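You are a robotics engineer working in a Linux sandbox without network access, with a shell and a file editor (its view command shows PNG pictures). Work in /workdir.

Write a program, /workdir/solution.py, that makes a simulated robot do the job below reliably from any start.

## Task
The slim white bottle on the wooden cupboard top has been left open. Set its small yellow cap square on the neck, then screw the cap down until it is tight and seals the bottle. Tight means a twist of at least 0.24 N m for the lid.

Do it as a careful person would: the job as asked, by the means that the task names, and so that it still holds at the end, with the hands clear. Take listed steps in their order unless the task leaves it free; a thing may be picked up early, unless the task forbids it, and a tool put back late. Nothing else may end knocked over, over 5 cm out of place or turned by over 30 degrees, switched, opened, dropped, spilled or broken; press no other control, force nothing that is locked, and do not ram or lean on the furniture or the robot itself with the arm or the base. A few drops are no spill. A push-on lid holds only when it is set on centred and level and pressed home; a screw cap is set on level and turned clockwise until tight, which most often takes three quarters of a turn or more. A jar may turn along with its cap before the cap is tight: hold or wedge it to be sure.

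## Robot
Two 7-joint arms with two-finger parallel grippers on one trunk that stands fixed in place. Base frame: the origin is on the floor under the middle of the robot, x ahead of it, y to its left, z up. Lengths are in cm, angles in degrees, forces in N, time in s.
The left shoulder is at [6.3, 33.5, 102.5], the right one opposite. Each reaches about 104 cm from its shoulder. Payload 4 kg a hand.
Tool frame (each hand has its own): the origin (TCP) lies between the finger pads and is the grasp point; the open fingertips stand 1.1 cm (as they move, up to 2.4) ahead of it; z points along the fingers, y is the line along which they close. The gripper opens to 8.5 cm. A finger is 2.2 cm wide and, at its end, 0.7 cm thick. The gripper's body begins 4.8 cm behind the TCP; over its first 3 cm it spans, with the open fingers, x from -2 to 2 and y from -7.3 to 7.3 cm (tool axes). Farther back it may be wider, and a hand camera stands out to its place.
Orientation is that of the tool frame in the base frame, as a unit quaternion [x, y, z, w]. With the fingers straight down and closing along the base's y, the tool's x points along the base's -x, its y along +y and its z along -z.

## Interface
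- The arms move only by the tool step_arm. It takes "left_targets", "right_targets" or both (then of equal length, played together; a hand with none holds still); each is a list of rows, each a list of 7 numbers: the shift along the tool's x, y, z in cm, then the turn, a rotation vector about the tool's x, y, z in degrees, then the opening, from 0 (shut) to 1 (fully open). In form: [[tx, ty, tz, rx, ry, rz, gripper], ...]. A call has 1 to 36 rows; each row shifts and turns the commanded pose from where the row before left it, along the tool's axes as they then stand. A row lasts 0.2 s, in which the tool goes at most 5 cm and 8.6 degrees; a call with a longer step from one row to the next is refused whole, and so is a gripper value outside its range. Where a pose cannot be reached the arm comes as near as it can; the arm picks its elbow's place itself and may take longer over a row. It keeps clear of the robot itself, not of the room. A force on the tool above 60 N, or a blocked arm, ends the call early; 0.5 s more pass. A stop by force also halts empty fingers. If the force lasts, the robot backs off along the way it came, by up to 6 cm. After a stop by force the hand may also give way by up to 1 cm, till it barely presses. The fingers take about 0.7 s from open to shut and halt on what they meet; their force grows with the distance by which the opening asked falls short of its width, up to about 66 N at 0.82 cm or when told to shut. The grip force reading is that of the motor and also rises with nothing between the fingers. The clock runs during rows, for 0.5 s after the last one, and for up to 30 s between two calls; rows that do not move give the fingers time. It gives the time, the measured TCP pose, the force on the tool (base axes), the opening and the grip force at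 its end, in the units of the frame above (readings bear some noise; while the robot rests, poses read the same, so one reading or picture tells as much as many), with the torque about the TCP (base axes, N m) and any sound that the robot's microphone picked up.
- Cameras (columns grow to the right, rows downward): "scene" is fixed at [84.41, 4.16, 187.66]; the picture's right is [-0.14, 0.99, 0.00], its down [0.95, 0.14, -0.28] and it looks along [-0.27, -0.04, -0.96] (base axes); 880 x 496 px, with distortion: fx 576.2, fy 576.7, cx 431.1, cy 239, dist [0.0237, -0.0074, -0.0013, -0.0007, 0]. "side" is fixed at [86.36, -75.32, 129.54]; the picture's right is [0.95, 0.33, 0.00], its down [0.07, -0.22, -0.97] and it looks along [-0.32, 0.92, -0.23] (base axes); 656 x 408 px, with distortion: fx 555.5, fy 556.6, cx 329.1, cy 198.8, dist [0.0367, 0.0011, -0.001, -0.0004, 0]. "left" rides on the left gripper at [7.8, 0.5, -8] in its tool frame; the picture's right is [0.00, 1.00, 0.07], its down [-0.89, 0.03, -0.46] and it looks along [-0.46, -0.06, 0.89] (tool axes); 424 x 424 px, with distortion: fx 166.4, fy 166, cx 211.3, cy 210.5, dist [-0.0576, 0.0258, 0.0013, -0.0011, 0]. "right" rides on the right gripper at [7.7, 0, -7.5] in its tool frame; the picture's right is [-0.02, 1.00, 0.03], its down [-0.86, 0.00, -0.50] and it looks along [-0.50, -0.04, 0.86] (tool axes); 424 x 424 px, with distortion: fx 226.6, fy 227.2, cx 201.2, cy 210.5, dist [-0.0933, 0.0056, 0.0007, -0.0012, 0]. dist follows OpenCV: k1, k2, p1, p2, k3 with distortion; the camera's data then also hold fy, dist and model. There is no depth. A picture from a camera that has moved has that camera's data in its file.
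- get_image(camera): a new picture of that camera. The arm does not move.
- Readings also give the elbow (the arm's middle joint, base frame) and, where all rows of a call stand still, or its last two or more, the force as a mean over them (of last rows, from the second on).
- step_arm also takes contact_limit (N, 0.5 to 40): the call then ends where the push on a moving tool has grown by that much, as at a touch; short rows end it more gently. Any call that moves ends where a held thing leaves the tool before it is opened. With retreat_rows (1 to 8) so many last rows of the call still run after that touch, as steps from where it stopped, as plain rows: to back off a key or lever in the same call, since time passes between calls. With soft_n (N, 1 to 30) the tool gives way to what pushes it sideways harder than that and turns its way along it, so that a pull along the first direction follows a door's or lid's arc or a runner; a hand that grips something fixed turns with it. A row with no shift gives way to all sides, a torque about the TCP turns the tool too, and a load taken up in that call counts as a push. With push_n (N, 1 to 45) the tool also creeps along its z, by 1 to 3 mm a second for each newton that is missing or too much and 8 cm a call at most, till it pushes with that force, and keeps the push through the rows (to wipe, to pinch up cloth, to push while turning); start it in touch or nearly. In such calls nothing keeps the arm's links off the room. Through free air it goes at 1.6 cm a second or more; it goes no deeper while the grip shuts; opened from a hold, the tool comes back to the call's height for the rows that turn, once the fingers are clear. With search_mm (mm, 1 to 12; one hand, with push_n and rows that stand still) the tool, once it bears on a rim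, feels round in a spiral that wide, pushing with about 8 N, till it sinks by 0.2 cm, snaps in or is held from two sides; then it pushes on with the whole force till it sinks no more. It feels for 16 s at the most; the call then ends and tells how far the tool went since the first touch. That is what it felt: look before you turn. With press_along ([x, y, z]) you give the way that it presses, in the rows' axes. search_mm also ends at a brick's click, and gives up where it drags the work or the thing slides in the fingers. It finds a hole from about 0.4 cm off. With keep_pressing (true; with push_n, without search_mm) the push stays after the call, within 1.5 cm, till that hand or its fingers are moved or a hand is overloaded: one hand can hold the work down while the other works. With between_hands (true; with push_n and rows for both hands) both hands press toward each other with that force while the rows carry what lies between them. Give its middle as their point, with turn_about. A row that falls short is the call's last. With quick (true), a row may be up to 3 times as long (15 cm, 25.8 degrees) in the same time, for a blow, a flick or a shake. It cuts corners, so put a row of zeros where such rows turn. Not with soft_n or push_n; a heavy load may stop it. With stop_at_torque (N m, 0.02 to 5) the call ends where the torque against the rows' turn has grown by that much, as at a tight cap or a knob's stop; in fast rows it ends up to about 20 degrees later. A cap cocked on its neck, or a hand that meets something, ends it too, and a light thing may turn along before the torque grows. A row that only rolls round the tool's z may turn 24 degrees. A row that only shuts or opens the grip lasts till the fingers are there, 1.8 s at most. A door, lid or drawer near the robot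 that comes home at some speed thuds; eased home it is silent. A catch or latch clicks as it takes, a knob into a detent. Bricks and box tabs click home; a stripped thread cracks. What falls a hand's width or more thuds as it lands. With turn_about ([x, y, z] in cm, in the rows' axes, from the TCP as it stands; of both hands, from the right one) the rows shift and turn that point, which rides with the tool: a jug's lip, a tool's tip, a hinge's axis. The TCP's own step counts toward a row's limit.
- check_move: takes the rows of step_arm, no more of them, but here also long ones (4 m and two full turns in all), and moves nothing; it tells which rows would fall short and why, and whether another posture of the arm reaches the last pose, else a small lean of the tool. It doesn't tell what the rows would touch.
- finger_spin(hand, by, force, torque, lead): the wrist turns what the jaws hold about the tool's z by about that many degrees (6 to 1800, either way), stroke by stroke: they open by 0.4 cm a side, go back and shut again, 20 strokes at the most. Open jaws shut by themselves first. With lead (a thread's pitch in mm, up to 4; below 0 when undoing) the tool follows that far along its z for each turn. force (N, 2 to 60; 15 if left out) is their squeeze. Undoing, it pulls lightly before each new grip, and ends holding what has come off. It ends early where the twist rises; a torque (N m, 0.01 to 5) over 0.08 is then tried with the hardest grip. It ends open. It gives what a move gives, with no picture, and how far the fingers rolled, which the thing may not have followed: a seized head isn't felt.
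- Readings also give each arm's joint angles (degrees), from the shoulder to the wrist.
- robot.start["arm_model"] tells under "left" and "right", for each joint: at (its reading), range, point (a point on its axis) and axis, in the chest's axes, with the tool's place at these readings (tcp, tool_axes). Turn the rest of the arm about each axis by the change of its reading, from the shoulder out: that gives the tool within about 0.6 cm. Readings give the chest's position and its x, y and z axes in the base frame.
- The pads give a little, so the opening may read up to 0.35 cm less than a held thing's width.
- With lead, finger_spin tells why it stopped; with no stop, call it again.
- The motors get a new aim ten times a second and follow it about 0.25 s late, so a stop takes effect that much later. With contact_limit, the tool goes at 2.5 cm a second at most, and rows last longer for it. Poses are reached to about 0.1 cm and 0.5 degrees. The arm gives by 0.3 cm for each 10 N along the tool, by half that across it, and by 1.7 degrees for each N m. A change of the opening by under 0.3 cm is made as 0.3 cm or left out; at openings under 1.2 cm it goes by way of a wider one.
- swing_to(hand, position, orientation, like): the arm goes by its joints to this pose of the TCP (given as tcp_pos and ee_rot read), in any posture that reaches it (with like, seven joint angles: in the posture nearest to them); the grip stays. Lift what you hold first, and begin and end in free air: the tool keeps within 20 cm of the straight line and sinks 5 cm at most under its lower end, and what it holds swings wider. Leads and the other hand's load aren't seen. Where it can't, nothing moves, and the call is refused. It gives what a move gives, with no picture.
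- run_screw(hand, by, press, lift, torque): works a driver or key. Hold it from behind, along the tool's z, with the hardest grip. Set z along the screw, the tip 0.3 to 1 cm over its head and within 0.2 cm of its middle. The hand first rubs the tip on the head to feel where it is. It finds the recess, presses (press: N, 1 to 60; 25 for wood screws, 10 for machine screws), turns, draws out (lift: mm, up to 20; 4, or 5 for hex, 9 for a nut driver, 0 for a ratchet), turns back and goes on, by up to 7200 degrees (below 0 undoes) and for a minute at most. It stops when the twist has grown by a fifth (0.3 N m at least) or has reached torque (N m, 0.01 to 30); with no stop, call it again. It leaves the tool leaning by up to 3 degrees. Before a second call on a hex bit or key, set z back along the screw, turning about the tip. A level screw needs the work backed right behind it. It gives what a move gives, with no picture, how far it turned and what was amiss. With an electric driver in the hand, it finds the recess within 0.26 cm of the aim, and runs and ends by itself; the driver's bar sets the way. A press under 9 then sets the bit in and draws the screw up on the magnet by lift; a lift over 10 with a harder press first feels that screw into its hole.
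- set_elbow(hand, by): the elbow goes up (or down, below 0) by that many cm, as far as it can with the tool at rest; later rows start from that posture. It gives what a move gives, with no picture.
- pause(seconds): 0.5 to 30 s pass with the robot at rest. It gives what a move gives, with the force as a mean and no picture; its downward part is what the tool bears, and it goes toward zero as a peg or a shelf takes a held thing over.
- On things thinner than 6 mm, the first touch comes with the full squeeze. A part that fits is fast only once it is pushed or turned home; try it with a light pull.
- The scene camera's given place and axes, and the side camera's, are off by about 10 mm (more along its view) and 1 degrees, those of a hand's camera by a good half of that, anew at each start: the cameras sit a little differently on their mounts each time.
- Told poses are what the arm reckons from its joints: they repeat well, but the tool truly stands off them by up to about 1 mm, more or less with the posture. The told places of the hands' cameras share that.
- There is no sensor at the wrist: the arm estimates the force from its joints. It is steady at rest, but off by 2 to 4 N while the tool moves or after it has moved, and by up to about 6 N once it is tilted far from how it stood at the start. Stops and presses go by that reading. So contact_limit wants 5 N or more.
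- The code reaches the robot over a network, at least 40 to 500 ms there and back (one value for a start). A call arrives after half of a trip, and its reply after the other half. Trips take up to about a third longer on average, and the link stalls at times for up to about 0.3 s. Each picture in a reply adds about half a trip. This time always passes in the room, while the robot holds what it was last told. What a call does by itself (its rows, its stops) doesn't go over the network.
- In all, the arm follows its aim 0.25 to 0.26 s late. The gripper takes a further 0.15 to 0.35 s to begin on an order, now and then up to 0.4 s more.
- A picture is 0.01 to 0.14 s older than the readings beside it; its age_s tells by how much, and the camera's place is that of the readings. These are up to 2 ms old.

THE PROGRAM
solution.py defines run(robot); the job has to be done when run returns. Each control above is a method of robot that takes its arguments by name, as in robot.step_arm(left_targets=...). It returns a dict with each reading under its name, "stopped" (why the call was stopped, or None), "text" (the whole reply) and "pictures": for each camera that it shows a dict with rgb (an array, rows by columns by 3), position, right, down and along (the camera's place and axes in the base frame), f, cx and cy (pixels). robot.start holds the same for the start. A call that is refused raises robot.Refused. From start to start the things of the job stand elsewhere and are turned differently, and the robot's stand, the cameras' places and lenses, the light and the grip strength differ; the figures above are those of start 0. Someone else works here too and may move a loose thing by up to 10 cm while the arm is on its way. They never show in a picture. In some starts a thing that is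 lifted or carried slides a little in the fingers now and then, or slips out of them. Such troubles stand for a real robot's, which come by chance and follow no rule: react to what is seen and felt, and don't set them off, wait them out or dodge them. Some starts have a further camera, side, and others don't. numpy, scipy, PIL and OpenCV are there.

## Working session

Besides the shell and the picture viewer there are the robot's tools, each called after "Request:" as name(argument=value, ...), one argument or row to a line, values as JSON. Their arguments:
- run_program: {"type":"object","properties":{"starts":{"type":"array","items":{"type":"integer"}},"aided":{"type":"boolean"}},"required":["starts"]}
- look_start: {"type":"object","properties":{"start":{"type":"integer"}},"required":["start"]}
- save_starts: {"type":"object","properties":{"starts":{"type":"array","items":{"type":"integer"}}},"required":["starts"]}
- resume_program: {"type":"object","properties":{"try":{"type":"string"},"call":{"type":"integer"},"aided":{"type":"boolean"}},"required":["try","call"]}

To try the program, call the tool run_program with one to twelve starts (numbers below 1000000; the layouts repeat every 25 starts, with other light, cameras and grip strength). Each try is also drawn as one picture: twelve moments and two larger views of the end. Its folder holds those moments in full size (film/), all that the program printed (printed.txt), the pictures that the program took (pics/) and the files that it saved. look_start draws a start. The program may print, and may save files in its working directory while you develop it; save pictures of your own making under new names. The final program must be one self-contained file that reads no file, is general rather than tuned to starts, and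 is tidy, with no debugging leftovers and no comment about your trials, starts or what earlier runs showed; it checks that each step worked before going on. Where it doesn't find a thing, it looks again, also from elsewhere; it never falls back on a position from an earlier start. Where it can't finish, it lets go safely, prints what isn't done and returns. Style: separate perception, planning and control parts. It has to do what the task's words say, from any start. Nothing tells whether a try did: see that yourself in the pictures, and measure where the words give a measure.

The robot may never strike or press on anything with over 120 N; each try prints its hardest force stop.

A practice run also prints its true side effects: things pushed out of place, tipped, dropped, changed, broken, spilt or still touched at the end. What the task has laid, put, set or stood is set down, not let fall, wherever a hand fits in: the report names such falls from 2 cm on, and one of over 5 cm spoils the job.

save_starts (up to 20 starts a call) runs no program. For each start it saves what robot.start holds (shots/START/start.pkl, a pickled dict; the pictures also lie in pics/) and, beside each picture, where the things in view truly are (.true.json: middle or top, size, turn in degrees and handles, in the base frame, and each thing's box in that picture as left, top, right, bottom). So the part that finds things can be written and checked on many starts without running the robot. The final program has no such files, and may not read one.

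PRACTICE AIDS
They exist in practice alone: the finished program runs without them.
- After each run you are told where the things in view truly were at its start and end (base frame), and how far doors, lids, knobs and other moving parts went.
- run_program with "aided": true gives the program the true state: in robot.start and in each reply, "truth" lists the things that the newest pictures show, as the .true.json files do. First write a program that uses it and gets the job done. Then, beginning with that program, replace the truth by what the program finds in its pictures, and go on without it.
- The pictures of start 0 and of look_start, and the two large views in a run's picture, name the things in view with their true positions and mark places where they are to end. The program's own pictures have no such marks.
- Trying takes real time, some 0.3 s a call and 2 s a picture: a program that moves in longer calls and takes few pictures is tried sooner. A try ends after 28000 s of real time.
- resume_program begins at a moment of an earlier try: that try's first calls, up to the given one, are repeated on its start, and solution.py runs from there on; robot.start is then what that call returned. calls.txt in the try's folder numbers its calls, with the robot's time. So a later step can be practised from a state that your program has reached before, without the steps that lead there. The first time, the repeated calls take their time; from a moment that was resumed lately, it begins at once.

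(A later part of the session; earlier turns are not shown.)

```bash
    for swing, lean in itertools.product((15, 30, 45, 60, 80), (20, 27, 34, 41)):
        pose = pinch_pose(cap, top.height, tool_axes(outward - swing, lean))
        if overreach("right", pose) + overreach("right", pose.backed_to(top.height + TRANSIT_HEIGHT)) == 0:
            crowding = shortfall(clearance(pose, CAP_OPENING, clutter), 2)
            pinches.append((0.05 * swing + 0.3 * (lean - 20) + 10 * crowding, pose))
    if not pinches:
        raise Failure("the cap is out of the right hand's reach")
    return sorted(pinches, key=lambda pinch: pinch[0])


def best_pinch(pinches, foot, hold):
    """The best (cost, pose) while the left hand holds the bottle at foot."""
    obstacles = np.vstack([bottle_balls(foot), hand_balls(hold, 2 * BOTTLE_RADIUS)])
    best = (np.inf, None)
    for cost, pose in pinches:
        if cost >= best[0]:
            break
        cost += 25 * shortfall(clearance(pose, CAP_OPENING, obstacles), 3)
        best = min(best, (cost, pose), key=lambda pinch: pinch[0])
    return best


def suits_screwing(foot):
    return overreach("right", Pose(foot + (BOTTLE_HEIGHT + 3) * UP, tool_axes(0, 0))) == 0


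def clutter_distance(points, top):
    if len(top.clutter) == 0:
        return np.full(points.shape[:-1], np.inf)
    return cKDTree(top.clutter[:, :2]).query(points[..., :2])[0]


def plan_stand(foot, top, cap=None):
    """Where to stand the bottle: in reach for screwing and, if the cap is given, out of its way.

    Where no spot does both, the one that frees the cap is chosen.
    """
    spots = lattice(np.arange(50, 82, 1.5), np.arange(-30, 18, 1.5), [foot[2]])
    spots = np.vstack([foot, spots[top.depth_of(spots) > 5]])
    awkward = np.array([not suits_screwing(spot) for spot in spots])
    costs = (0.5 * level_distance(spots, foot) + (1000 if cap is None else 35) * awkward
             + 1.5 * shortfall(top.depth_of(spots), 10) + 5 * shortfall(clutter_distance(spots, top), 10))
    costs[0] -= 3
    clutter, pinches = clutter_balls(top), None if cap is None else cap_pinches(cap, top)
    best_cost, best_spot = np.inf, None
    for index in np.argsort(costs):
        cost, spot = costs[index], spots[index]
        if cost >= best_cost:
            break
        hold = hold_pose(spot)
        cost += 100 * overreach("left", hold) + 15 * shortfall(clearance(hold, FULL_OPENING, clutter), 2)
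        if cap is not None:
            cost += best_pinch(pinches, spot, hold)[0] - pinches[0][0]
        if cost < best_cost:
            best_cost, best_spot = cost, spot
    return best_spot


def plan_route(start, goal, top, cap=None):
    """Places to carry the bottle through, low over the top, round the cap and the clutter."""
    bends = np.vstack([(start + goal) / 2, lattice(np.arange(50, 95, 2), np.arange(-32, 24, 2), [start[2]])])
    along = np.linspace(0, 1, 20)[:, None, None]
    paths = np.concatenate([start + along * (bends - start), bends + along * (goal - bends)])
    costs = (level_distance(bends, start) + level_distance(bends, goal)
             + 10 * shortfall(clutter_distance(paths, top), 9).max(axis=0)
             + 10 * shortfall(top.depth_of(bends), 5)
             + 10 * shortfall(97, level_distance(bends, SHOULDERS["left"])))
    if cap is not None:
        costs += 30 * shortfall(level_distance(paths, cap), 6).max(axis=0)
    costs[0] -= 0.1
    best = np.argmin(costs)
    return [bends[best], goal] if best else [goal]


E
cat > 3_control.py <<'E'
# ------------------------------------------------------------------------------------------------
# Control
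# ------------------------------------------------------------------------------------------------

MAX_ROWS = 36
TOUCH_FORCE, GUARD_FORCE, SCREW_PUSH = 6.0, 14.0, 6.0
BOTTLE_SQUEEZE = 20.0
CARRY_OPENING, SCREW_OPENING = 2.25, 2.05
WANTED_TWIST = 0.55
LEAST_TURN, MOST_TURN = 150.0, 1100.0


class Hand:
    """One arm, its gripper and its camera. Both hands share the newest readings."""

    def __init__(self, robot, readings, side):
        self.robot, self.readings, self.side = robot, readings, side
        self.opening = min(self.reading("grip_width"), FULL_OPENING)
        self.mount_turn, self.mount_shift = np.eye(3), np.zeros(3)

    def reading(self, name):
        return self.readings[f"{self.side}_{name}"]

    @property
    def pose(self):
        return Pose(np.array(self.reading("tcp_pos"), float),
                    Rotation.from_quat(self.reading("ee_rot")).as_matrix())

    @property
    def holds(self):
        return self.reading("gripper_force") > 6 and self.reading("grip_width") > self.opening + 0.12

    def call(self, name, **arguments):
        """Run a control; returns why it was stopped, or None."""
        try:
            reply = getattr(self.robot, name)(**arguments)
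        except self.robot.Refused as refusal:
            raise Setback(f"{name} was refused: {refusal}") from refusal
        self.readings.update(reply)
        return reply["stopped"]

    def play(self, motions, **options):
        rows = [[*map(float, motion), self.opening / FULL_OPENING] for motion in motions]
        for first in range(0, len(rows), MAX_ROWS):
            stopped = self.call("step_arm", **{f"{self.side}_targets": rows[first:first + MAX_ROWS]}, **options)
            if stopped:
                return stopped
        return None

    def head_for(self, goal, step, **options):
        """Go straight toward a pose by step a row; returns why it was stopped, or None."""
        start = self.pose
        shift = goal.position - start.position
        turn = Rotation.from_matrix(start.axes.T @ goal.axes).as_rotvec(degrees=True)
        count = int(max(np.linalg.norm(shift) / step, np.linalg.norm(turn) / 6)) + 1
        return self.play([[*(shift / count) @ start.axes @ rotation(turn * row / count), *(turn / count)]
                          for row in range(count)], **options)

    def move(self, goal, step=2.5, guarded=False, within=0.4):
        """Go to a pose and make sure of getting there. A guarded move is slow and ends at a touch."""
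        options = {"contact_limit": GUARD_FORCE} if guarded else {}
        for _ in range(3):
            stopped = self.head_for(goal, step, **options)
            if stopped:
                raise Setback(stopped)
            miss = np.linalg.norm(self.pose.position - goal.position)
            if miss < within:
                break
        if miss > 0.6 or Rotation.from_matrix(self.pose.axes.T @ goal.axes).magnitude() > np.radians(3):
            raise Setback(f"the {self.side} hand fell short of its goal")

    def feel_down(self, goal):
        """Creep toward a pose; tells whether something was touched on the way."""
        return self.head_for(goal, 0.1, contact_limit=TOUCH_FORCE) is not None

    def rise_to(self, height):
        if self.pose.position[2] < height - 0.5:
            self.move(Pose(at_height(self.pose.position, height), self.pose.axes), 1.5)

    def swing(self, goal, posture):
        stopped = self.call("swing_to", hand=self.side, position=goal.position.tolist(),
                            orientation=Rotation.from_matrix(goal.axes).as_quat().tolist(), like=posture)
        if stopped:
            raise Setback(stopped)

    def roll(self, angle, step, **options):
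        """Turn about the fingers' line; returns how far it went, and why it stopped or None."""
        start, count = self.pose.axes, int(np.ceil(abs(angle) / step))
        stopped = self.play([[0, 0, 0, 0, 0, angle / count]] * count, **options)
        return Rotation.from_matrix(start.T @ self.pose.axes).as_rotvec(degrees=True)[2], stopped

    def set_opening(self, opening):
        self.opening = float(opening)
        self.play(np.zeros((2, 6)))

    def rest(self):
        self.call("pause", seconds=0.5)

    def tool_view(self, picture=None):
        """A picture, a new one if none is given, with its camera as told in the tool frame."""
        if picture is None:
            self.rest()
            picture = self.robot.get_image(camera=self.side)["pictures"][self.side]
        axes = np.array([picture[name] for name in ("right", "down", "along")]).T
        return View(picture, self.pose.local(np.array(picture["position"])), self.pose.axes.T @ axes)

    def placed(self, view, pose):
        """A view from the tool frame put into the base frame, its mounting error taken out."""
        return View(view.picture, pose.place_of(view.position + self.mount_shift),
                    pose.axes @ self.mount_turn @ view.axes)

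    def look(self):
        view = self.tool_view()
        return self.placed(view, self.pose)


def persist(step, tries):
    """Run a step until it works."""
    for remaining in reversed(range(tries)):
        try:
            return step()
        except Setback as setback:
            if not remaining:
                raise Failure(str(setback)) from setback
            print(f"Trying again: {setback}")


class Job:
    """The steps of the job, and what is known so far."""

    def __init__(self, robot):
        readings = dict(robot.start)
        self.left, self.right = Hand(robot, readings, "left"), Hand(robot, readings, "right")
        self.hands = (self.left, self.right)
        self.first_looks = {hand: [] for hand in self.hands}
        self.top = None
        self.bottle = None
        self.cap = None
        self.home = None
        self.neck = None
        self.rolled = 0.0
        self.to_do = ["set the cap on the neck", "screw the cap tight", "put the bottle back"]

    def run(self):
        for hand in self.hands:
            self.first_looks[hand].append((hand.tool_view(), hand.pose))
        lookouts = zip(itertools.cycle(LEFT_LOOKOUTS), itertools.cycle(RIGHT_LOOKOUTS))
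        persist(lambda: self.survey(*next(lookouts)), 4)
        persist(self.take_bottle, 5)
        self.home = (self.bottle, heading_of(self.left.pose.axes[:, 2]))
        persist(self.close_bottle, 6)
        persist(self.return_bottle, 4)
        self.withdraw()

    # Looking round

    def survey(self, left_lookout, right_lookout):
        """Calibrate both cameras on the fingers; find the bottle and the top that it stands on."""
        self.left.swing(left_lookout, LEFT_POSTURE)
        self.right.move(right_lookout)
        views, edge_views = [], []
        for hand, looks in self.first_looks.items():
            looks.append((hand.tool_view(), hand.pose))
            hand.mount_turn, hand.mount_shift = find_mount_error([view for view, _ in looks],
                                                                 hand.reading("grip_width"))
            views.append(hand.placed(*looks[-1]))
            edge_views.append(hand.placed(*looks[0]))
        self.bottle = find_bottle(views)
        if self.bottle is None:
            raise Setback("the bottle was not found")
        table = self.bottle[2]
        self.top = Worktop(table, *find_front_edge(edge_views + views[1:], table), np.zeros((0, 3)))
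        self.top.clutter = find_clutter(views, self.top, self.bottle)

    def seek_cap(self):
        for lookout in RIGHT_LOOKOUTS:
            self.right.move(lookout)
            self.cap = find_cap(self.right.look(), self.top.height)
            if self.cap is not None:
                return
        raise Setback("the cap was not found")

    def seek_bottle(self):
        self.left.rise_to(self.top.height + TRANSIT_HEIGHT)
        for hand, lookouts in ((self.left, LEFT_LOOKOUTS),):
            for lookout in lookouts:
                hand.move(lookout)
                foot = find_bottle([hand.look()], self.top.height)
                if foot is not None:
                    return foot
        raise Setback("the bottle was not found")

    # The bottle

    def take_bottle(self):
        """Close in on the bottle with a new look at each stage, and grip it."""
        heading = plan_hold_heading(self.bottle, self.top)
        for stage in BOTTLE_APPROACH:
            self.left.move(hold_pose(self.bottle, heading, *stage), guarded=stage != BOTTLE_APPROACH[0])
            foot = find_bottle([self.left.look()], self.top.height)
            if foot is None or level_distance(foot, self.bottle) > 2:
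                self.bottle = self.seek_bottle()
                raise Setback("the bottle is not where it was")
            self.bottle = foot
        self.grip_bottle(heading)

    def grip_bottle(self, heading):
        self.left.move(hold_pose(self.bottle, heading), guarded=True, within=0.12)
        for squash in (0.65, 0.96, 1.27, 1.58):
            self.left.set_opening(2 * BOTTLE_RADIUS - squash)
            if self.left.reading("gripper_force") > BOTTLE_SQUEEZE:
                return
        self.left.set_opening(FULL_OPENING)
        raise Setback("the bottle is not between the fingers")

    def regrip_bottle(self):
        """Let the bottle stand by itself, so that it is upright on the top, and grip it anew."""
        self.left.set_opening(FULL_OPENING)
        foot = find_bottle([self.left.look()], self.top.height)
        if foot is None or level_distance(foot, self.left.pose.position) > 2:
            self.bottle = self.seek_bottle()
            persist(self.take_bottle, 3)
        else:
            self.bottle = foot
            self.grip_bottle(heading_of(self.left.pose.axes[:, 2]))

    def carry_bottle(self, goal, heading=None):
        """Carry the bottle upright, just above the top, and set it down."""
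        lift = 0.7 * UP
        try:
            self.left.move(self.left.pose.shifted(lift), 0.3)
            for spot in plan_route(self.bottle, goal, self.top, self.cap):
                self.left.move(hold_pose(spot, heading if spot is goal else None).shifted(lift), guarded=True)
        finally:
            here = self.left.pose
            self.left.feel_down(Pose(at_height(here.position, goal[2] + HOLD_HEIGHT - 0.15), here.axes))

    def stand_bottle_at(self, goal):
        if level_distance(goal, self.bottle) > 0.5:
            try:
                self.carry_bottle(goal)
            finally:
                self.regrip_bottle()

    def return_bottle(self):
        goal, heading = self.home
        if level_distance(goal, self.bottle) > 1:
            try:
                self.carry_bottle(at_height(goal, self.bottle[2]), heading)
            except Setback:
                self.regrip_bottle()
                raise
        self.to_do.remove("put the bottle back")

    # The cap

    def close_bottle(self):
        try:
            self.seek_cap()
            self.stand_bottle_at(plan_stand(self.bottle, self.top, self.cap))
            grasp = self.take_cap()
            self.seat_cap(*grasp)
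            self.to_do = self.to_do[-2:]
            self.screw_cap()
            self.to_do = self.to_do[-1:]
        finally:
            self.clear_right_hand()

    def sight_cap(self, tolerance):
        cap = find_cap(self.right.look(), self.top.height)
        if cap is None or level_distance(cap, self.cap) > tolerance:
            raise Setback("the cap is not where it was")
        self.cap = cap

    def take_cap(self):
        """Pinch the cap and lift it; returns its middle and its axis in the tool frame."""
        hand, top = self.right, self.top
        axes = best_pinch(cap_pinches(self.cap, top), self.bottle, self.left.pose)[1].axes
        hand.set_opening(CAP_OPENING)
        for height in (TRANSIT_HEIGHT, 13, 6):
            hand.move(pinch_pose(self.cap, top.height, axes).backed_to(top.height + height))
            self.sight_cap(2)
        pinch = pinch_pose(self.cap, top.height, axes)
        hand.move(pinch.shifted(0.6 * UP), guarded=True)
        if not hand.feel_down(pinch.shifted(-2 * UP)):
            raise Setback("the fingers did not reach the top")
        felt = lowest_fingertip(hand.pose, hand.reading("grip_width"))
        if abs(felt - top.height) > 1.2:
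            raise Setback("the fingers came down on something")
        top.height = felt
        hand.move(pinch_pose(self.cap, top.height, axes), 0.5)
        self.sight_cap(1.5)
        hand.move(pinch_pose(self.cap, top.height, axes), 0.5, within=0.1)
        hand.set_opening(CARRY_OPENING)
        if not hand.holds or abs(hand.reading("grip_width") - 2 * CAP_RADIUS) > 0.4:
            raise Setback("the cap is not between the fingers")
        grasp = hand.pose.local(self.cap), UP @ hand.pose.axes
        self.cap = None
        return grasp

    def seat_cap(self, middle, axis):
        """Bring the cap level over the mouth, as both cameras see them, and lower it on the neck."""
        hand = self.right
        if not suits_screwing(self.bottle - level_direction(0)):
            hand.move(hand.pose.backed_to(self.top.height + TRANSIT_HEIGHT), 1.0)
            persist(lambda: self.stand_bottle_at(plan_stand(self.bottle, self.top)), 3)
        mouth = self.bottle + BOTTLE_HEIGHT * UP
        axes = rotation((seating_heading(self.left.pose) - heading_of(hand.pose.axes[:, 2])) * UP) @ hand.pose.axes

        def over_mouth(gap):
            return Pose(mouth + (gap + CAP_HEIGHT / 2) * UP - axes @ middle, axes)

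        hand.move(hand.pose.backed_to(max(over_mouth(HOVER_GAP).position[2], hand.pose.position[2])), 1.0)
        for _ in range(3):
            hand.move(over_mouth(HOVER_GAP), 1.0)
            views = [self.left.look(), hand.look()]
            pose = hand.pose
            mouth = measure_mouth(views, mouth)
            seen_middle, seen_axis = measure_cap(views, pose.place_of(middle), pose.axes @ axis, pose.axes[:, 1])
            middle, axis = pose.local(seen_middle), seen_axis @ pose.axes
            tilt = turn_between(seen_axis, UP)
            axes = rotation(tilt) @ pose.axes
            if np.linalg.norm(tilt) < 3 and level_distance(seen_middle, mouth) < 0.3:
                break
        hand.move(over_mouth(0.4), 0.5, within=0.06)
        hand.feel_down(over_mouth(-1.6))
        if hand.pose.position[2] > over_mouth(-0.6).position[2]:
            hand.play(np.zeros((4, 6)), push_n=8, search_mm=5)
        if not hand.holds or hand.pose.position[2] > over_mouth(-0.6).position[2]:
            raise Setback("the cap did not go over the neck")
        self.neck = mouth
        self.cap = hand.pose.place_of(middle)
        hand.set_opening(RELEASE_OPENING)

    def twist(self):
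        """The twist between the two hands, but for a steady offset in the readings."""
        self.right.rest()
        return (self.right.reading("ft_torque")[2] - self.left.reading("ft_torque")[2]) / 2

    def inspect_cap(self):
        views = [self.left.look(), self.right.look()]
        self.cap, axis = measure_cap(views, self.cap, UP, self.right.pose.axes[:, 1])

    def screw_cap(self):
        hand = self.right
        upright = tool_axes(seating_heading(self.left.pose), 0)
        hand.move(pinch_pose(self.cap, self.cap[2] - CAP_HEIGHT / 2 + 0.2, upright), 0.5)
        self.inspect_cap()
        grip = pinch_pose(self.cap, self.cap[2] - CAP_HEIGHT / 2 + 0.1, upright)
        hand.move(grip, 0.5, within=0.06)
        idle = [self.twist()]
        hand.set_opening(SCREW_OPENING)
        turned = 0.0
        while turned < MOST_TURN:
            if hand.reading("joint angles")[6] < -140:
                self.unwind()
                hand.set_opening(SCREW_OPENING)
            if not hand.holds:
                raise Setback("the cap is not between the fingers")
            angle, stopped = hand.roll(30, 2.5, push_n=SCREW_PUSH, stop_at_torque=0.3)
            turned += angle
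            self.rolled += angle
            twist = self.twist()
            if not stopped and twist - np.median(idle) < 0.2:
                idle.append(twist)
                continue
            for _ in range(10):
                if twist - np.median(idle) >= WANTED_TWIST:
                    print(f"The cap is tight: {twist - np.median(idle):.2f} N m after {turned:.0f} degrees.")
                    self.unwind()
                    self.inspect_cap()
                    self.cap = None
                    return
                angle, _ = hand.roll(1.5, 1.5)
                turned += angle
                self.rolled += angle
                twist = self.twist()
        raise Failure("the cap turns without getting tight")

    def unwind(self):
        """Let go of the cap and roll the wrist back."""
        self.right.set_opening(RELEASE_OPENING)
        if abs(self.rolled) > 1:
            self.right.roll(-self.rolled, 15)
            self.rolled = 0.0

    # Leaving

    def clear_right_hand(self):
        hand = self.right
        self.unwind()
        pose = hand.pose
        if pose.position[2] < self.top.height + TRANSIT_HEIGHT - 0.5:
            if pose.axes[2, 2] < -0.99:
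                hand.move(Pose(pose.position + UP, pose.axes @ rotation([0, -20, 0])), 0.5)
            hand.move(hand.pose.backed_to(self.top.height + TRANSIT_HEIGHT), 1.5)
        hand.move(RIGHT_LOOKOUTS[0])

    def withdraw(self):
        hand = self.left
        hand.set_opening(FULL_OPENING)
        if self.top is not None and hand.pose.position[2] < self.top.height + HOLD_HEIGHT + 2:
            foot, heading = hand.pose.position - HOLD_HEIGHT * UP, heading_of(hand.pose.axes[:, 2])
            for stage in BOTTLE_APPROACH[-2::-1]:
                hand.move(hold_pose(foot, heading, *stage), 1.0)
            hand.move(LEFT_LOOKOUTS[0])


def run(robot):
    job = Job(robot)
    try:
        job.run()
    except (Failure, Setback) as trouble:
        print(f"Not done: {', '.join(job.to_do)} ({trouble}).")
        job.withdraw()
E
cat > ../dev/tap.py <<'E'


# ---- development add-on ----
import pickle as _pk, time as _tm, traceback as _tb
np.set_printoptions(precision=2, suppress=True, linewidth=200)
_LOG = []
def _say(*a): _LOG.append(' '.join(str(x) for x in a))
def _short(x):
    if isinstance(x, np.ndarray): return str(x) if x.size < 8 else f'<{x.shape}>'
    if isinstance(x, (tuple, list)): return '(' + ' '.join(_short(y) for y in x) + ')'
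    if isinstance(x, Pose): return f'Pose({x.position} hd {heading_of(x.axes[:,2]):.0f} lean {np.degrees(np.arccos(-x.axes[2,2])):.0f})'
    if isinstance(x, float): return f'{x:.2f}'
    return str(x)[:150]
def _wrap(owner, name, args=False):
    f = owner[name] if isinstance(owner, dict) else getattr(owner, name)
    def g(*a, **k):
        if args: _say('>>', name)
        t = _tm.process_time()
        try: r = f(*a, **k)
        except Exception as e:
            _say('  !', name, repr(e)); raise
        if not args or r is not None: _say('  =', name, _short(r), f'{_tm.process_time()-t:.1f}s')
        return r
    if isinstance(owner, dict): owner[name] = g
    else: setattr(owner, name, g)
for _n in list(globals()):
    if _n.startswith(('find_', 'measure_', 'plan_', 'fit_')) and _n != 'find_edges': _wrap(globals(), _n)
for _n in list(vars(Job)):
    if not _n.startswith('_') and callable(getattr(Job, _n)): _wrap(Job, _n, _n != 'twist')
class _Tap:
    def __init__(s, r): s.r = r; s.start = r.start; s.Refused = r.Refused; s.shots = []; s.last = dict(r.start); s.n = 0
    def __getattr__(s, name):
        def f(**k):
            s.n += 1
            r = getattr(s.r, name)(**k); s.last.update(r); d = s.last
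            tr = [(t['name'][:3], t['centre'], t['yaw'], t['tilt']) for t in r.get('truth', []) if t['name'][:3] == 'mic' or (t['name'] == 'lid' and max(t.get('size', [0])) > 2.6)]
            if name == 'get_image':
                s.shots.append((str(s.n), k['camera'], {a: b for a, b in d.items() if a not in ('arm_model', 'text')})); _say(f' #{s.n} shot {len(s.shots)-1}', k['camera'], *tr)
            elif name != 'pause':
                h = k.get('hand') or ('left' if 'left_targets' in k else 'right')
                ex = [l[:130] for l in r['text'].split('\n') if not l.startswith(('left_', 'right_', 'chest', 'time', 'right joints', 'left joints'))]
                _say(f' #{s.n}', h[0].upper(), d['time'], d[h+'_tcp_pos'], 'F', d[h+'_contact_force'], 'w', d[h+'_grip_width'], d[h+'_gripper_force'], 'q67', d[h+'_joint angles'][5:], 'ey', d[h+'_elbow'][1], *ex)
            return r
        return f
_run = run
def run(robot):
    tap = _Tap(robot)
    try: _run(tap)
    finally:
        open('log.txt', 'w').write('\n'.join(_LOG) + '\n'); _pk.dump(tap.shots, open('shots.pkl', 'wb'))
E
cat > ../build.sh <<'E'
#!/bin/bash
cd /workdir; cat src/[0-9]_*.py > dev/sol.py; cp dev/sol.py solution.py
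[ "$1" = dev ] && cat dev/tap.py >> solution.py
python3 -m py_compile solution.py
E
chmod +x ../build.sh; ../build.sh dev
```

```text
(no output)
```

Request:
run_program(
  starts=[0],
  aided=true,
)

```text
start 0: the program ran to its end; ended at 74 s after 46 calls; force stops 0; side effects: none; picture: runs/008_start0/film.png
truly, at the start (base frame, cm): micellar water bottle middle [87.6, -4.3, 97.8], turned -103.0 degrees; teaspoon middle [65.6, -31.9, 91.8], turned 155.0 degrees; mug middle [65.2, -46.9, 95.9], turned -147.0 degrees; lid middle [75.5, -13.3, 92.0], turned 133.0 degrees
truly, at the end (base frame, cm): micellar water bottle middle [87.6, -4.3, 97.8], turned -103.0 degrees; scent diffuser mist key middle [82.5, 28.4, 94.8], slid to -0.0 (shut 0.0, open 0.2); teaspoon middle [65.6, -31.9, 91.8], turned 155.0 degrees; scent diffuser lid middle [90.7, 31.5, 103.9], turned to -0.0 degrees (shut 0.0, open 80.0); lid middle [75.5, -13.3, 92.0], turned 133.0 degrees; scent diffuser middle [88.9, 31.4, 96.3], turned -89.0 degrees; lid middle [95.9, 4.4, 98.6], turned -135.0 degrees; lid middle [97.3, 10.2, 98.6], turned -130.0 degrees; mug middle [65.2, -46.9, 95.9], turned -147.0 degrees
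truly, parts that move: scent diffuser mist key slides from 0 (shut) to 2 (open) mm: -0 at the start, -0 to -0 on the way, -0 at the end; scent diffuser lid turns from 0 (shut) to 80 (open) degrees: -0 at the start, -0 to -0 on the way, -0 at the end
Trying again: the bottle is not where it was
Trying again: the bottle is not where it was
Trying again: the bottle is not where it was
Trying again: the bottle is not where it was
Not done: set the cap on the neck, screw the cap tight, put the bottle back (the bottle is not where it was).
```

```bash
cd /workdir && cat src/0_head.py src/1_perception.py
```

```text
"""Set the yellow cap on the open white bottle and screw it tight.

The left hand takes the bottle from the side, stands it where the right hand can work on it from
above, and holds it. The right hand fetches the cap, seats it on the neck and turns it until both
arms feel the twist. Then the bottle goes back to its place.

Lengths are in cm, angles in degrees, forces in N, twists in N m; places are in the base frame.
"""
import itertools
from dataclasses import dataclass

import cv2
import numpy as np
from scipy import ndimage
from scipy.optimize import least_squares
from scipy.spatial import cKDTree
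from scipy.spatial.transform import Rotation

CAP_RADIUS, CAP_HEIGHT = 1.4, 1.8
BOTTLE_RADIUS, BOTTLE_HEIGHT, NECK_RADIUS = 2.4, 13.3, 1.1
FULL_OPENING = 8.5
UP = np.array([0.0, 0.0, 1.0])


class Setback(Exception):
    """A step did not work out; it may be tried again."""


class Failure(Exception):
    """The job cannot be finished."""


# ------------------------------------------------------------------------------------------------
# Geometry
# ------------------------------------------------------------------------------------------------

def rotation(vector):
    return Rotation.from_rotvec(vector, degrees=True).as_matrix()


def turn_between(start, goal):
    """The shortest rotation vector that takes one direction into the other."""
    return Rotation.align_vectors([goal], [start])[0].as_rotvec(degrees=True)


def tool_axes(heading, lean, roll=0.0):
    """Tool axes with the fingers leaning from straight down toward a compass heading.

    With roll 0 the hand's camera is on the underside, with roll 180 on top.
    """
    return Rotation.from_euler("ZYZ", [heading, 180 - lean, roll], degrees=True).as_matrix()


def heading_of(vector):
    return np.degrees(np.arctan2(vector[1], vector[0]))


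def level_direction(heading):
    return np.array([np.cos(np.radians(heading)), np.sin(np.radians(heading)), 0.0])


def level_distance(a, b):
    return np.linalg.norm((a - b)[..., :2], axis=-1)


def at_height(point, height):
    return np.array([point[0], point[1], height])


def lattice(*axes):
    return np.stack(np.meshgrid(*axes, indexing="ij"), -1).reshape(-1, len(axes)).astype(float)


def fingertip_reach(opening):
    """How far the fingertips stand ahead of the TCP: they advance as the linkage closes."""
    return np.sqrt(5.715 ** 2 - (opening / 2 - 0.56) ** 2) - 3.264


def revolve(profile):
    """Corners of a round body about z, from (radius, height) pairs."""
    angles = np.linspace(0, 2 * np.pi, 36, endpoint=False)
    return np.array([[r * np.cos(a), r * np.sin(a), h] for r, h in profile for a in angles])


def meeting_point(origins, directions):
    """The point nearest to some rays, and its distance from the farthest of them."""
    across = [np.eye(3) - np.outer(d, d) / (d @ d) for d in directions]
    point = np.linalg.lstsq(sum(across), sum(a @ o for a, o in zip(across, origins)), rcond=None)[0]
    return point, max(np.linalg.norm(a @ (point - o)) for a, o in zip(across, origins))


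# ------------------------------------------------------------------------------------------------
# Perception
# ------------------------------------------------------------------------------------------------

CAP_SHAPE = revolve([(CAP_RADIUS, -CAP_HEIGHT / 2), (CAP_RADIUS, CAP_HEIGHT / 2 - 0.15),
                     (CAP_RADIUS - 0.15, CAP_HEIGHT / 2)])
BODY_SHAPE = revolve([(2.1, 0.0), (BOTTLE_RADIUS, 0.5), (BOTTLE_RADIUS, 9.3), (2.2, 10.1),
                      (NECK_RADIUS, 11.9)])
NECK_SHAPE = revolve([(NECK_RADIUS, 11.9), (NECK_RADIUS, BOTTLE_HEIGHT)])
MOUTH_SHAPE = revolve([(NECK_RADIUS, 0.0)])
SEARCH_X, SEARCH_Y, SEARCH_Z = (46.0, 104.0), (-45.0, 45.0), (84.0, 98.0)


class View:
    """A picture from a hand's camera, with the camera's corrected place and axes."""

    def __init__(self, picture, position, axes):
        self.picture, self.position, self.axes = picture, position, axes
        self.rgb = cv2.GaussianBlur(np.asarray(picture["rgb"], np.float32), (0, 0), 0.7)
        self.focal = np.array([picture["f"], picture.get("fy", picture["f"])])
        self.centre = np.array([picture["cx"], picture["cy"]])
        self.distortion = np.array(picture.get("dist", np.zeros(5)), float)

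    def project(self, points):
        local = (points - self.position) @ self.axes
        depth = np.maximum(local[..., 2], 1e-2)
        x, y = np.clip(local[..., 0] / depth, -5, 5), np.clip(local[..., 1] / depth, -5, 5)
        k1, k2, p1, p2, k3 = self.distortion
        r2 = np.minimum(x * x + y * y, 2.5)
        gain = 1 + r2 * (k1 + r2 * (k2 + r2 * k3))
        u = x * gain + 2 * p1 * x * y + p2 * (r2 + 2 * x * x)
        v = y * gain + 2 * p2 * x * y + p1 * (r2 + 2 * y * y)
        return np.stack([u, v], -1) * self.focal + self.centre

    def ray(self, pixel):
        ideal = ((np.asarray(pixel, float) - self.centre) / self.focal).reshape(1, 1, 2)
        return self.axes @ np.append(cv2.undistortPoints(ideal, np.eye(3), self.distortion), 1)

    def shows(self, pixels):
        return np.all((pixels >= 0) & (pixels <= np.array(self.rgb.shape[1::-1]) - 1), axis=-1)

    def read(self, image, points):
        """The image's values where the points appear; zero outside the picture."""
        pixels = self.project(points)
        return sample(image, pixels) * self.shows(pixels)

    def colours(self):
        """Warm (red and green) and blue levels of each pixel, as multiples of the wood's."""
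        warm, blue = self.rgb[..., :2].mean(axis=2) + 4, self.rgb[..., 2] + 4
        spots = lattice(np.arange(56, 95), np.arange(-25, 30), [np.mean(SEARCH_Z)])
        warms, blues = self.read(warm, spots), self.read(blue, spots)
        excess = warms - blues
        wood = excess > 0.5 * np.percentile(excess[excess > 0], 90) if np.any(excess > 0) else None
        if wood is None:
            return warm / warm.mean(), blue / blue.mean()
        level = np.median(warms[wood])
        return warm / level, blue / (level * np.median(blues[wood] / warms[wood]))

    def yellowness(self):
        """Zero on the wood, lit or shaded; above zero on the cap, below on white things."""
        warm, blue = self.colours()
        return warm - blue

    def paleness(self):
        """From 0 on the wood to 1 on things that are neither wood-coloured nor dark."""
        warm, blue = self.colours()
        return np.clip((blue / warm - 1.1) / 0.25, 0, 1) * np.clip((blue - 0.8) / 0.4, 0, 1)


def sample(image, pixels):
    return ndimage.map_coordinates(image, [pixels[..., 1], pixels[..., 0]], order=1, mode="nearest")


def outline(view, corners, count=64):
    """Even stations round a convex body's outline, as mixes of its corners, and their normals."""
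    pixels = view.project(corners)
    first = cv2.convexHull(pixels.astype(np.float32), returnPoints=False).ravel()
    second = np.roll(first, -1)
    sides = pixels[second] - pixels[first]
    lengths = np.linalg.norm(sides, axis=1) + 1e-9
    ends = np.cumsum(lengths)
    stations = (np.arange(count) + 0.5) / count * ends[-1]
    side = np.searchsorted(ends, stations)
    share = (ends[side] - stations) / lengths[side]
    mix = np.zeros((count, len(corners)))
    mix[np.arange(count), first[side]] += share
    mix[np.arange(count), second[side]] += 1 - share
    return mix, sides[side][:, ::-1] * [1, -1] / lengths[side, None]


def find_edges(image, pixels, normals, reach):
    """Where the image falls most steeply along each normal, and by how much."""
    offsets = np.arange(-reach - 1, reach + 1.01, 0.25)
    profile = sample(image, pixels[:, None] + offsets[:, None] * normals[:, None])
    fall, offsets = profile[:, :-8] - profile[:, 8:], offsets[4:-4]
    best, strength = fall.argmax(axis=1), fall.max(axis=1)
    weight = np.maximum(fall - 0.6 * strength[:, None], 0)
    weight *= np.abs(offsets - offsets[best, None]) <= 1.5
    shift = (weight * offsets).sum(axis=1) / (weight.sum(axis=1) + 1e-9)
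    strength[(best == 0) | (best == len(offsets) - 1)] = 0
    return pixels + shift[:, None] * normals, strength


def fit_outline(layers, shape, guess, spread, search):
    """Fit a body's outline to the edges in some images.

    layers holds (view, image) pairs; the body is brighter there than its surroundings, by about 1.
    shape(parameters) gives the corners of its convex parts; the first three parameters shift it.
    spread is how far each parameter is likely off the guess, search how far to shift at first.
    Returns the parameters and the share of the outline that lies on an edge.
    """
    def trace(parameters):
        return [(view, image, index, *outline(view, part))
                for view, image in layers for index, part in enumerate(shape(parameters))]

    def misses(parameters, traces, edges):
        parts = shape(parameters)
        return np.concatenate([((view.project(mix @ parts[index]) - edge) * normals).sum(axis=1)
                               for (view, _, index, mix, normals), edge in zip(traces, edges)])

    guess = np.asarray(guess, float)
    shifts = lattice(*(np.linspace(-s, s, 21 if s else 1) for s in search))
    contrast = -0.01 * ((shifts / np.maximum(search, 1e-6)) ** 2).sum(axis=1)
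    for view, image, index, mix, normals in trace(guess):
        pixels, step = view.project(mix[::2] @ shape(guess)[index] + shifts[:, None]), 2 * normals[::2]
        contrast += np.clip(sample(image, pixels - step) - sample(image, pixels + step), -0.5, 0.5).mean(axis=1)
    parameters = guess.copy()
    parameters[:3] += shifts[np.argmax(contrast)]

    for reach in (5, 4, 3, 2):
        traces, parts = trace(parameters), shape(parameters)
        edges, strengths = zip(*(find_edges(image, view.project(mix @ parts[index]), normals, reach)
                                 for view, image, index, mix, normals in traces))
        trust = np.clip((np.concatenate(strengths) - 0.08) / 0.1, 0, 1)
        parameters = least_squares(
            lambda p: np.append(misses(p, traces, edges) * trust, (p - guess) / spread),
            parameters, loss="soft_l1", f_scale=0.3).x
    return parameters, np.mean((np.abs(misses(parameters, traces, edges)) < 1) & (trust > 0.3))


def pad_shape(opening, side):
    """Corners of one finger's pad, in the tool frame."""
    tip, arc = fingertip_reach(opening), np.radians([0, 30, 60, 90])
    rim = [*zip(0.63 + 0.45 * np.sin(arc), 0.45 - 0.45 * np.cos(arc)), (1.08, 3.6)]
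    return np.array([[sign * x, side * (opening / 2 + depth), tip - back]
                     for x, back in rim for sign in (-1, 1) for depth in (0, 0.67)])


def find_mount_error(views, opening):
    """The turn and shift that put a camera where it sees its own open fingers from.

    The views are given in the tool frame, and so is the result.
    """
    pads, eye = [pad_shape(opening, side) for side in (-1, 1)], views[0].position
    layers = [(view, (view.rgb[..., 2] - 2 * view.rgb[..., 0]) / 120) for view in views]
    error, support = fit_outline(
        layers, lambda p: [(pad + p[:3] - eye) @ rotation(p[3:]) + eye for pad in pads],
        np.zeros(6), [0.6] * 3 + [0.3] * 3, [1.8] * 3)
    if support < 0.2:
        raise Setback("a hand's camera does not show the fingers clearly")
    return rotation(error[3:]), -error[:3]


def yellow_rays(view):
    """Rays toward the compact yellow patches in a view, the yellowest first."""
    warm, blue = view.colours()
    yellow = cv2.GaussianBlur(np.maximum(warm - 1.25 * blue, 0), (0, 0), 1.0)
    rays = []
    for _ in range(6):
        peak = np.unravel_index(np.argmax(yellow), yellow.shape)
        if yellow[peak] < 0.12:
            break
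        labels, _ = ndimage.label(yellow > 0.45 * yellow[peak])
        patch = labels == labels[peak]
        rays.append((view.ray(ndimage.center_of_mass(patch)[::-1]), patch.sum()))
        yellow[ndimage.binary_dilation(patch, iterations=3)] = 0
    return rays


def is_cap_sized(view, area, centre):
    hull = cv2.convexHull(view.project(CAP_SHAPE + centre).astype(np.float32))
    inside = all(low < c < high for c, (low, high) in zip(centre, (SEARCH_X, SEARCH_Y, SEARCH_Z)))
    return inside and 0.4 < area / (cv2.contourArea(hull) + 1) < 1.8


def find_cap(view, table):
    """The middle of the cap where it lies on the top, or None."""
    for ray, area in yellow_rays(view):
        if ray[2] > -0.1:
            continue
        centre = view.position + ray * (table + CAP_HEIGHT / 2 - view.position[2]) / ray[2]
        if is_cap_sized(view, area, centre):
            centre, support = fit_outline([(view, view.yellowness())], lambda p: [CAP_SHAPE + p],
                                          centre, [1, 1, 0.001], [0.6, 0.6, 0])
            if support > 0.5:
                return centre
    return None


def measure_cap(views, centre, axis, hinge):
    """Middle and axis of a cap near a known pose, from which it may have tipped about hinge."""
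    upright = CAP_SHAPE @ rotation(turn_between(UP, axis)).T
    fits = [fit_outline([(view, np.maximum(view.yellowness(), -0.1))],
                        lambda p: [upright @ rotation(hinge * p[3]).T + p[:3]],
                        np.append(centre, 0), [0.3, 0.3, 0.3, 5], [0.8] * 3) for view in views]
    middle, miss = meeting_point([view.position for view in views],
                                 [fit[:3] - view.position for view, (fit, _) in zip(views, fits)])
    if miss > 0.3 or min(support for _, support in fits) < 0.25:
        raise Setback("the cap is not seen where it should be")
    return middle, rotation(hinge * fits[0][0][3]) @ axis


def measure_mouth(views, guess):
    """The middle of the bottle's mouth, a dark disc in the white neck."""
    fits = [fit_outline([(view, -view.colours()[1])], lambda p: [MOUTH_SHAPE + p],
                        guess, [0.3] * 3, [0.7] * 3) for view in views]
    middle, miss = meeting_point([view.position for view in views],
                                 [fit - view.position for view, (fit, _) in zip(views, fits)])
    if miss > 0.3 or min(support for _, support in fits) < 0.25:
        raise Setback("the bottle's mouth is not seen where it should be")
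    return middle


def bottle_likeness(view, feet):
    """How much a view looks like a slim pale upright body at each place, from about 0 to 1."""
    pale = view.paleness()
    sideways = np.cross(feet - view.position, UP)
    sideways /= np.linalg.norm(sideways, axis=1, keepdims=True) + 1e-9
    nearer = np.cross(sideways, UP)

    def band(side, heights):
        return np.mean([view.read(pale, feet + side * sideways + h * UP) for h in heights], axis=0)

    heights = (1.5, 4, 6.5, 9)
    body = np.minimum(band(-1.3, heights), band(1.3, heights))
    flanks = (band(-3.6, heights) + band(3.6, heights)) / 2
    foot = view.read(pale, feet + 1.2 * nearer + 0.5 * UP) - view.read(pale, feet + 4.2 * nearer)
    neck = band(0, (11, 12)) - band(0, (16,))
    return 0.7 * (body - flanks) + 0.15 * foot + 0.15 * neck


def find_bottle(views, table=None):
    """The middle of the standing bottle's foot, or None. Two views also give the top's height."""
    heights = np.arange(*SEARCH_Z) if table is None else [table]
    feet = lattice(np.arange(*SEARCH_X), np.arange(*SEARCH_Y), heights)
    likeness = np.array([bottle_likeness(view, feet) for view in views])
    best = np.argmax(likeness.mean(axis=0))
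    if likeness[:, best].min() < 0.3:
        return None
    slack = 1.0 if table is None else 0.0
    foot, support = fit_outline([(view, -view.yellowness()) for view in views],
                                lambda p: [BODY_SHAPE + p, NECK_SHAPE + p],
                                feet[best], [1, 1, slack + 0.001], [1.5, 1.5, slack])
    return foot if support > 0.25 else None


@dataclass
class Worktop:
    """The cupboard top: its height, front edge (x = front + slant * y) and cluttered spots."""
    height: float
    front: float
    slant: float
    clutter: np.ndarray

    def depth_of(self, points):
        return points[..., 0] - self.front - self.slant * points[..., 1]


def find_front_edge(views, table):
    """The line along which the wood ends and the cupboard's painted front begins."""
    lines = lattice(np.arange(40, 66, 0.25), np.arange(-0.25, 0.25, 0.01))
    ys = np.arange(-25.0, 35.0, 2.0)
    points = np.stack(np.broadcast_arrays(lines[:, :1] + lines[:, 1:] * ys, ys, table - 1.8), -1)
    step, contrast = np.array([0.7, 0, 0]), 0
    for view in views:
        pale = view.paleness()
        contrast += (view.read(pale, points - step) - view.read(pale, points + step)).mean(axis=1)
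    return lines[np.argmax(contrast)]


def find_clutter(views, top, bottle):
    """Spots on the top where no view shows bare wood, other than the bottle's own."""
    xs, ys = np.arange(*SEARCH_X), np.arange(*SEARCH_Y)
    spots = lattice(xs, ys, [top.height + 1])
    bare, other = np.zeros(len(spots), bool), np.zeros(len(spots), bool)
    for view in views:
        warm, blue = view.colours()
        wood = (blue < 1.25 * warm).astype(np.float32)
        unexplained = 1 - wood
        hull = cv2.convexHull(view.project(revolve([(3.4, -0.7), (3.4, 14.5)]) + bottle).astype(np.int32))
        cv2.fillConvexPoly(unexplained, hull, 0)
        bare |= view.read(wood, spots) > 0.7
        other |= view.read(unexplained, spots) > 0.3
    taken = (other & ~bare & (top.depth_of(spots) > 2)).reshape(len(xs), len(ys))
    return spots[ndimage.binary_opening(taken, np.ones((2, 2))).ravel()] - UP
```

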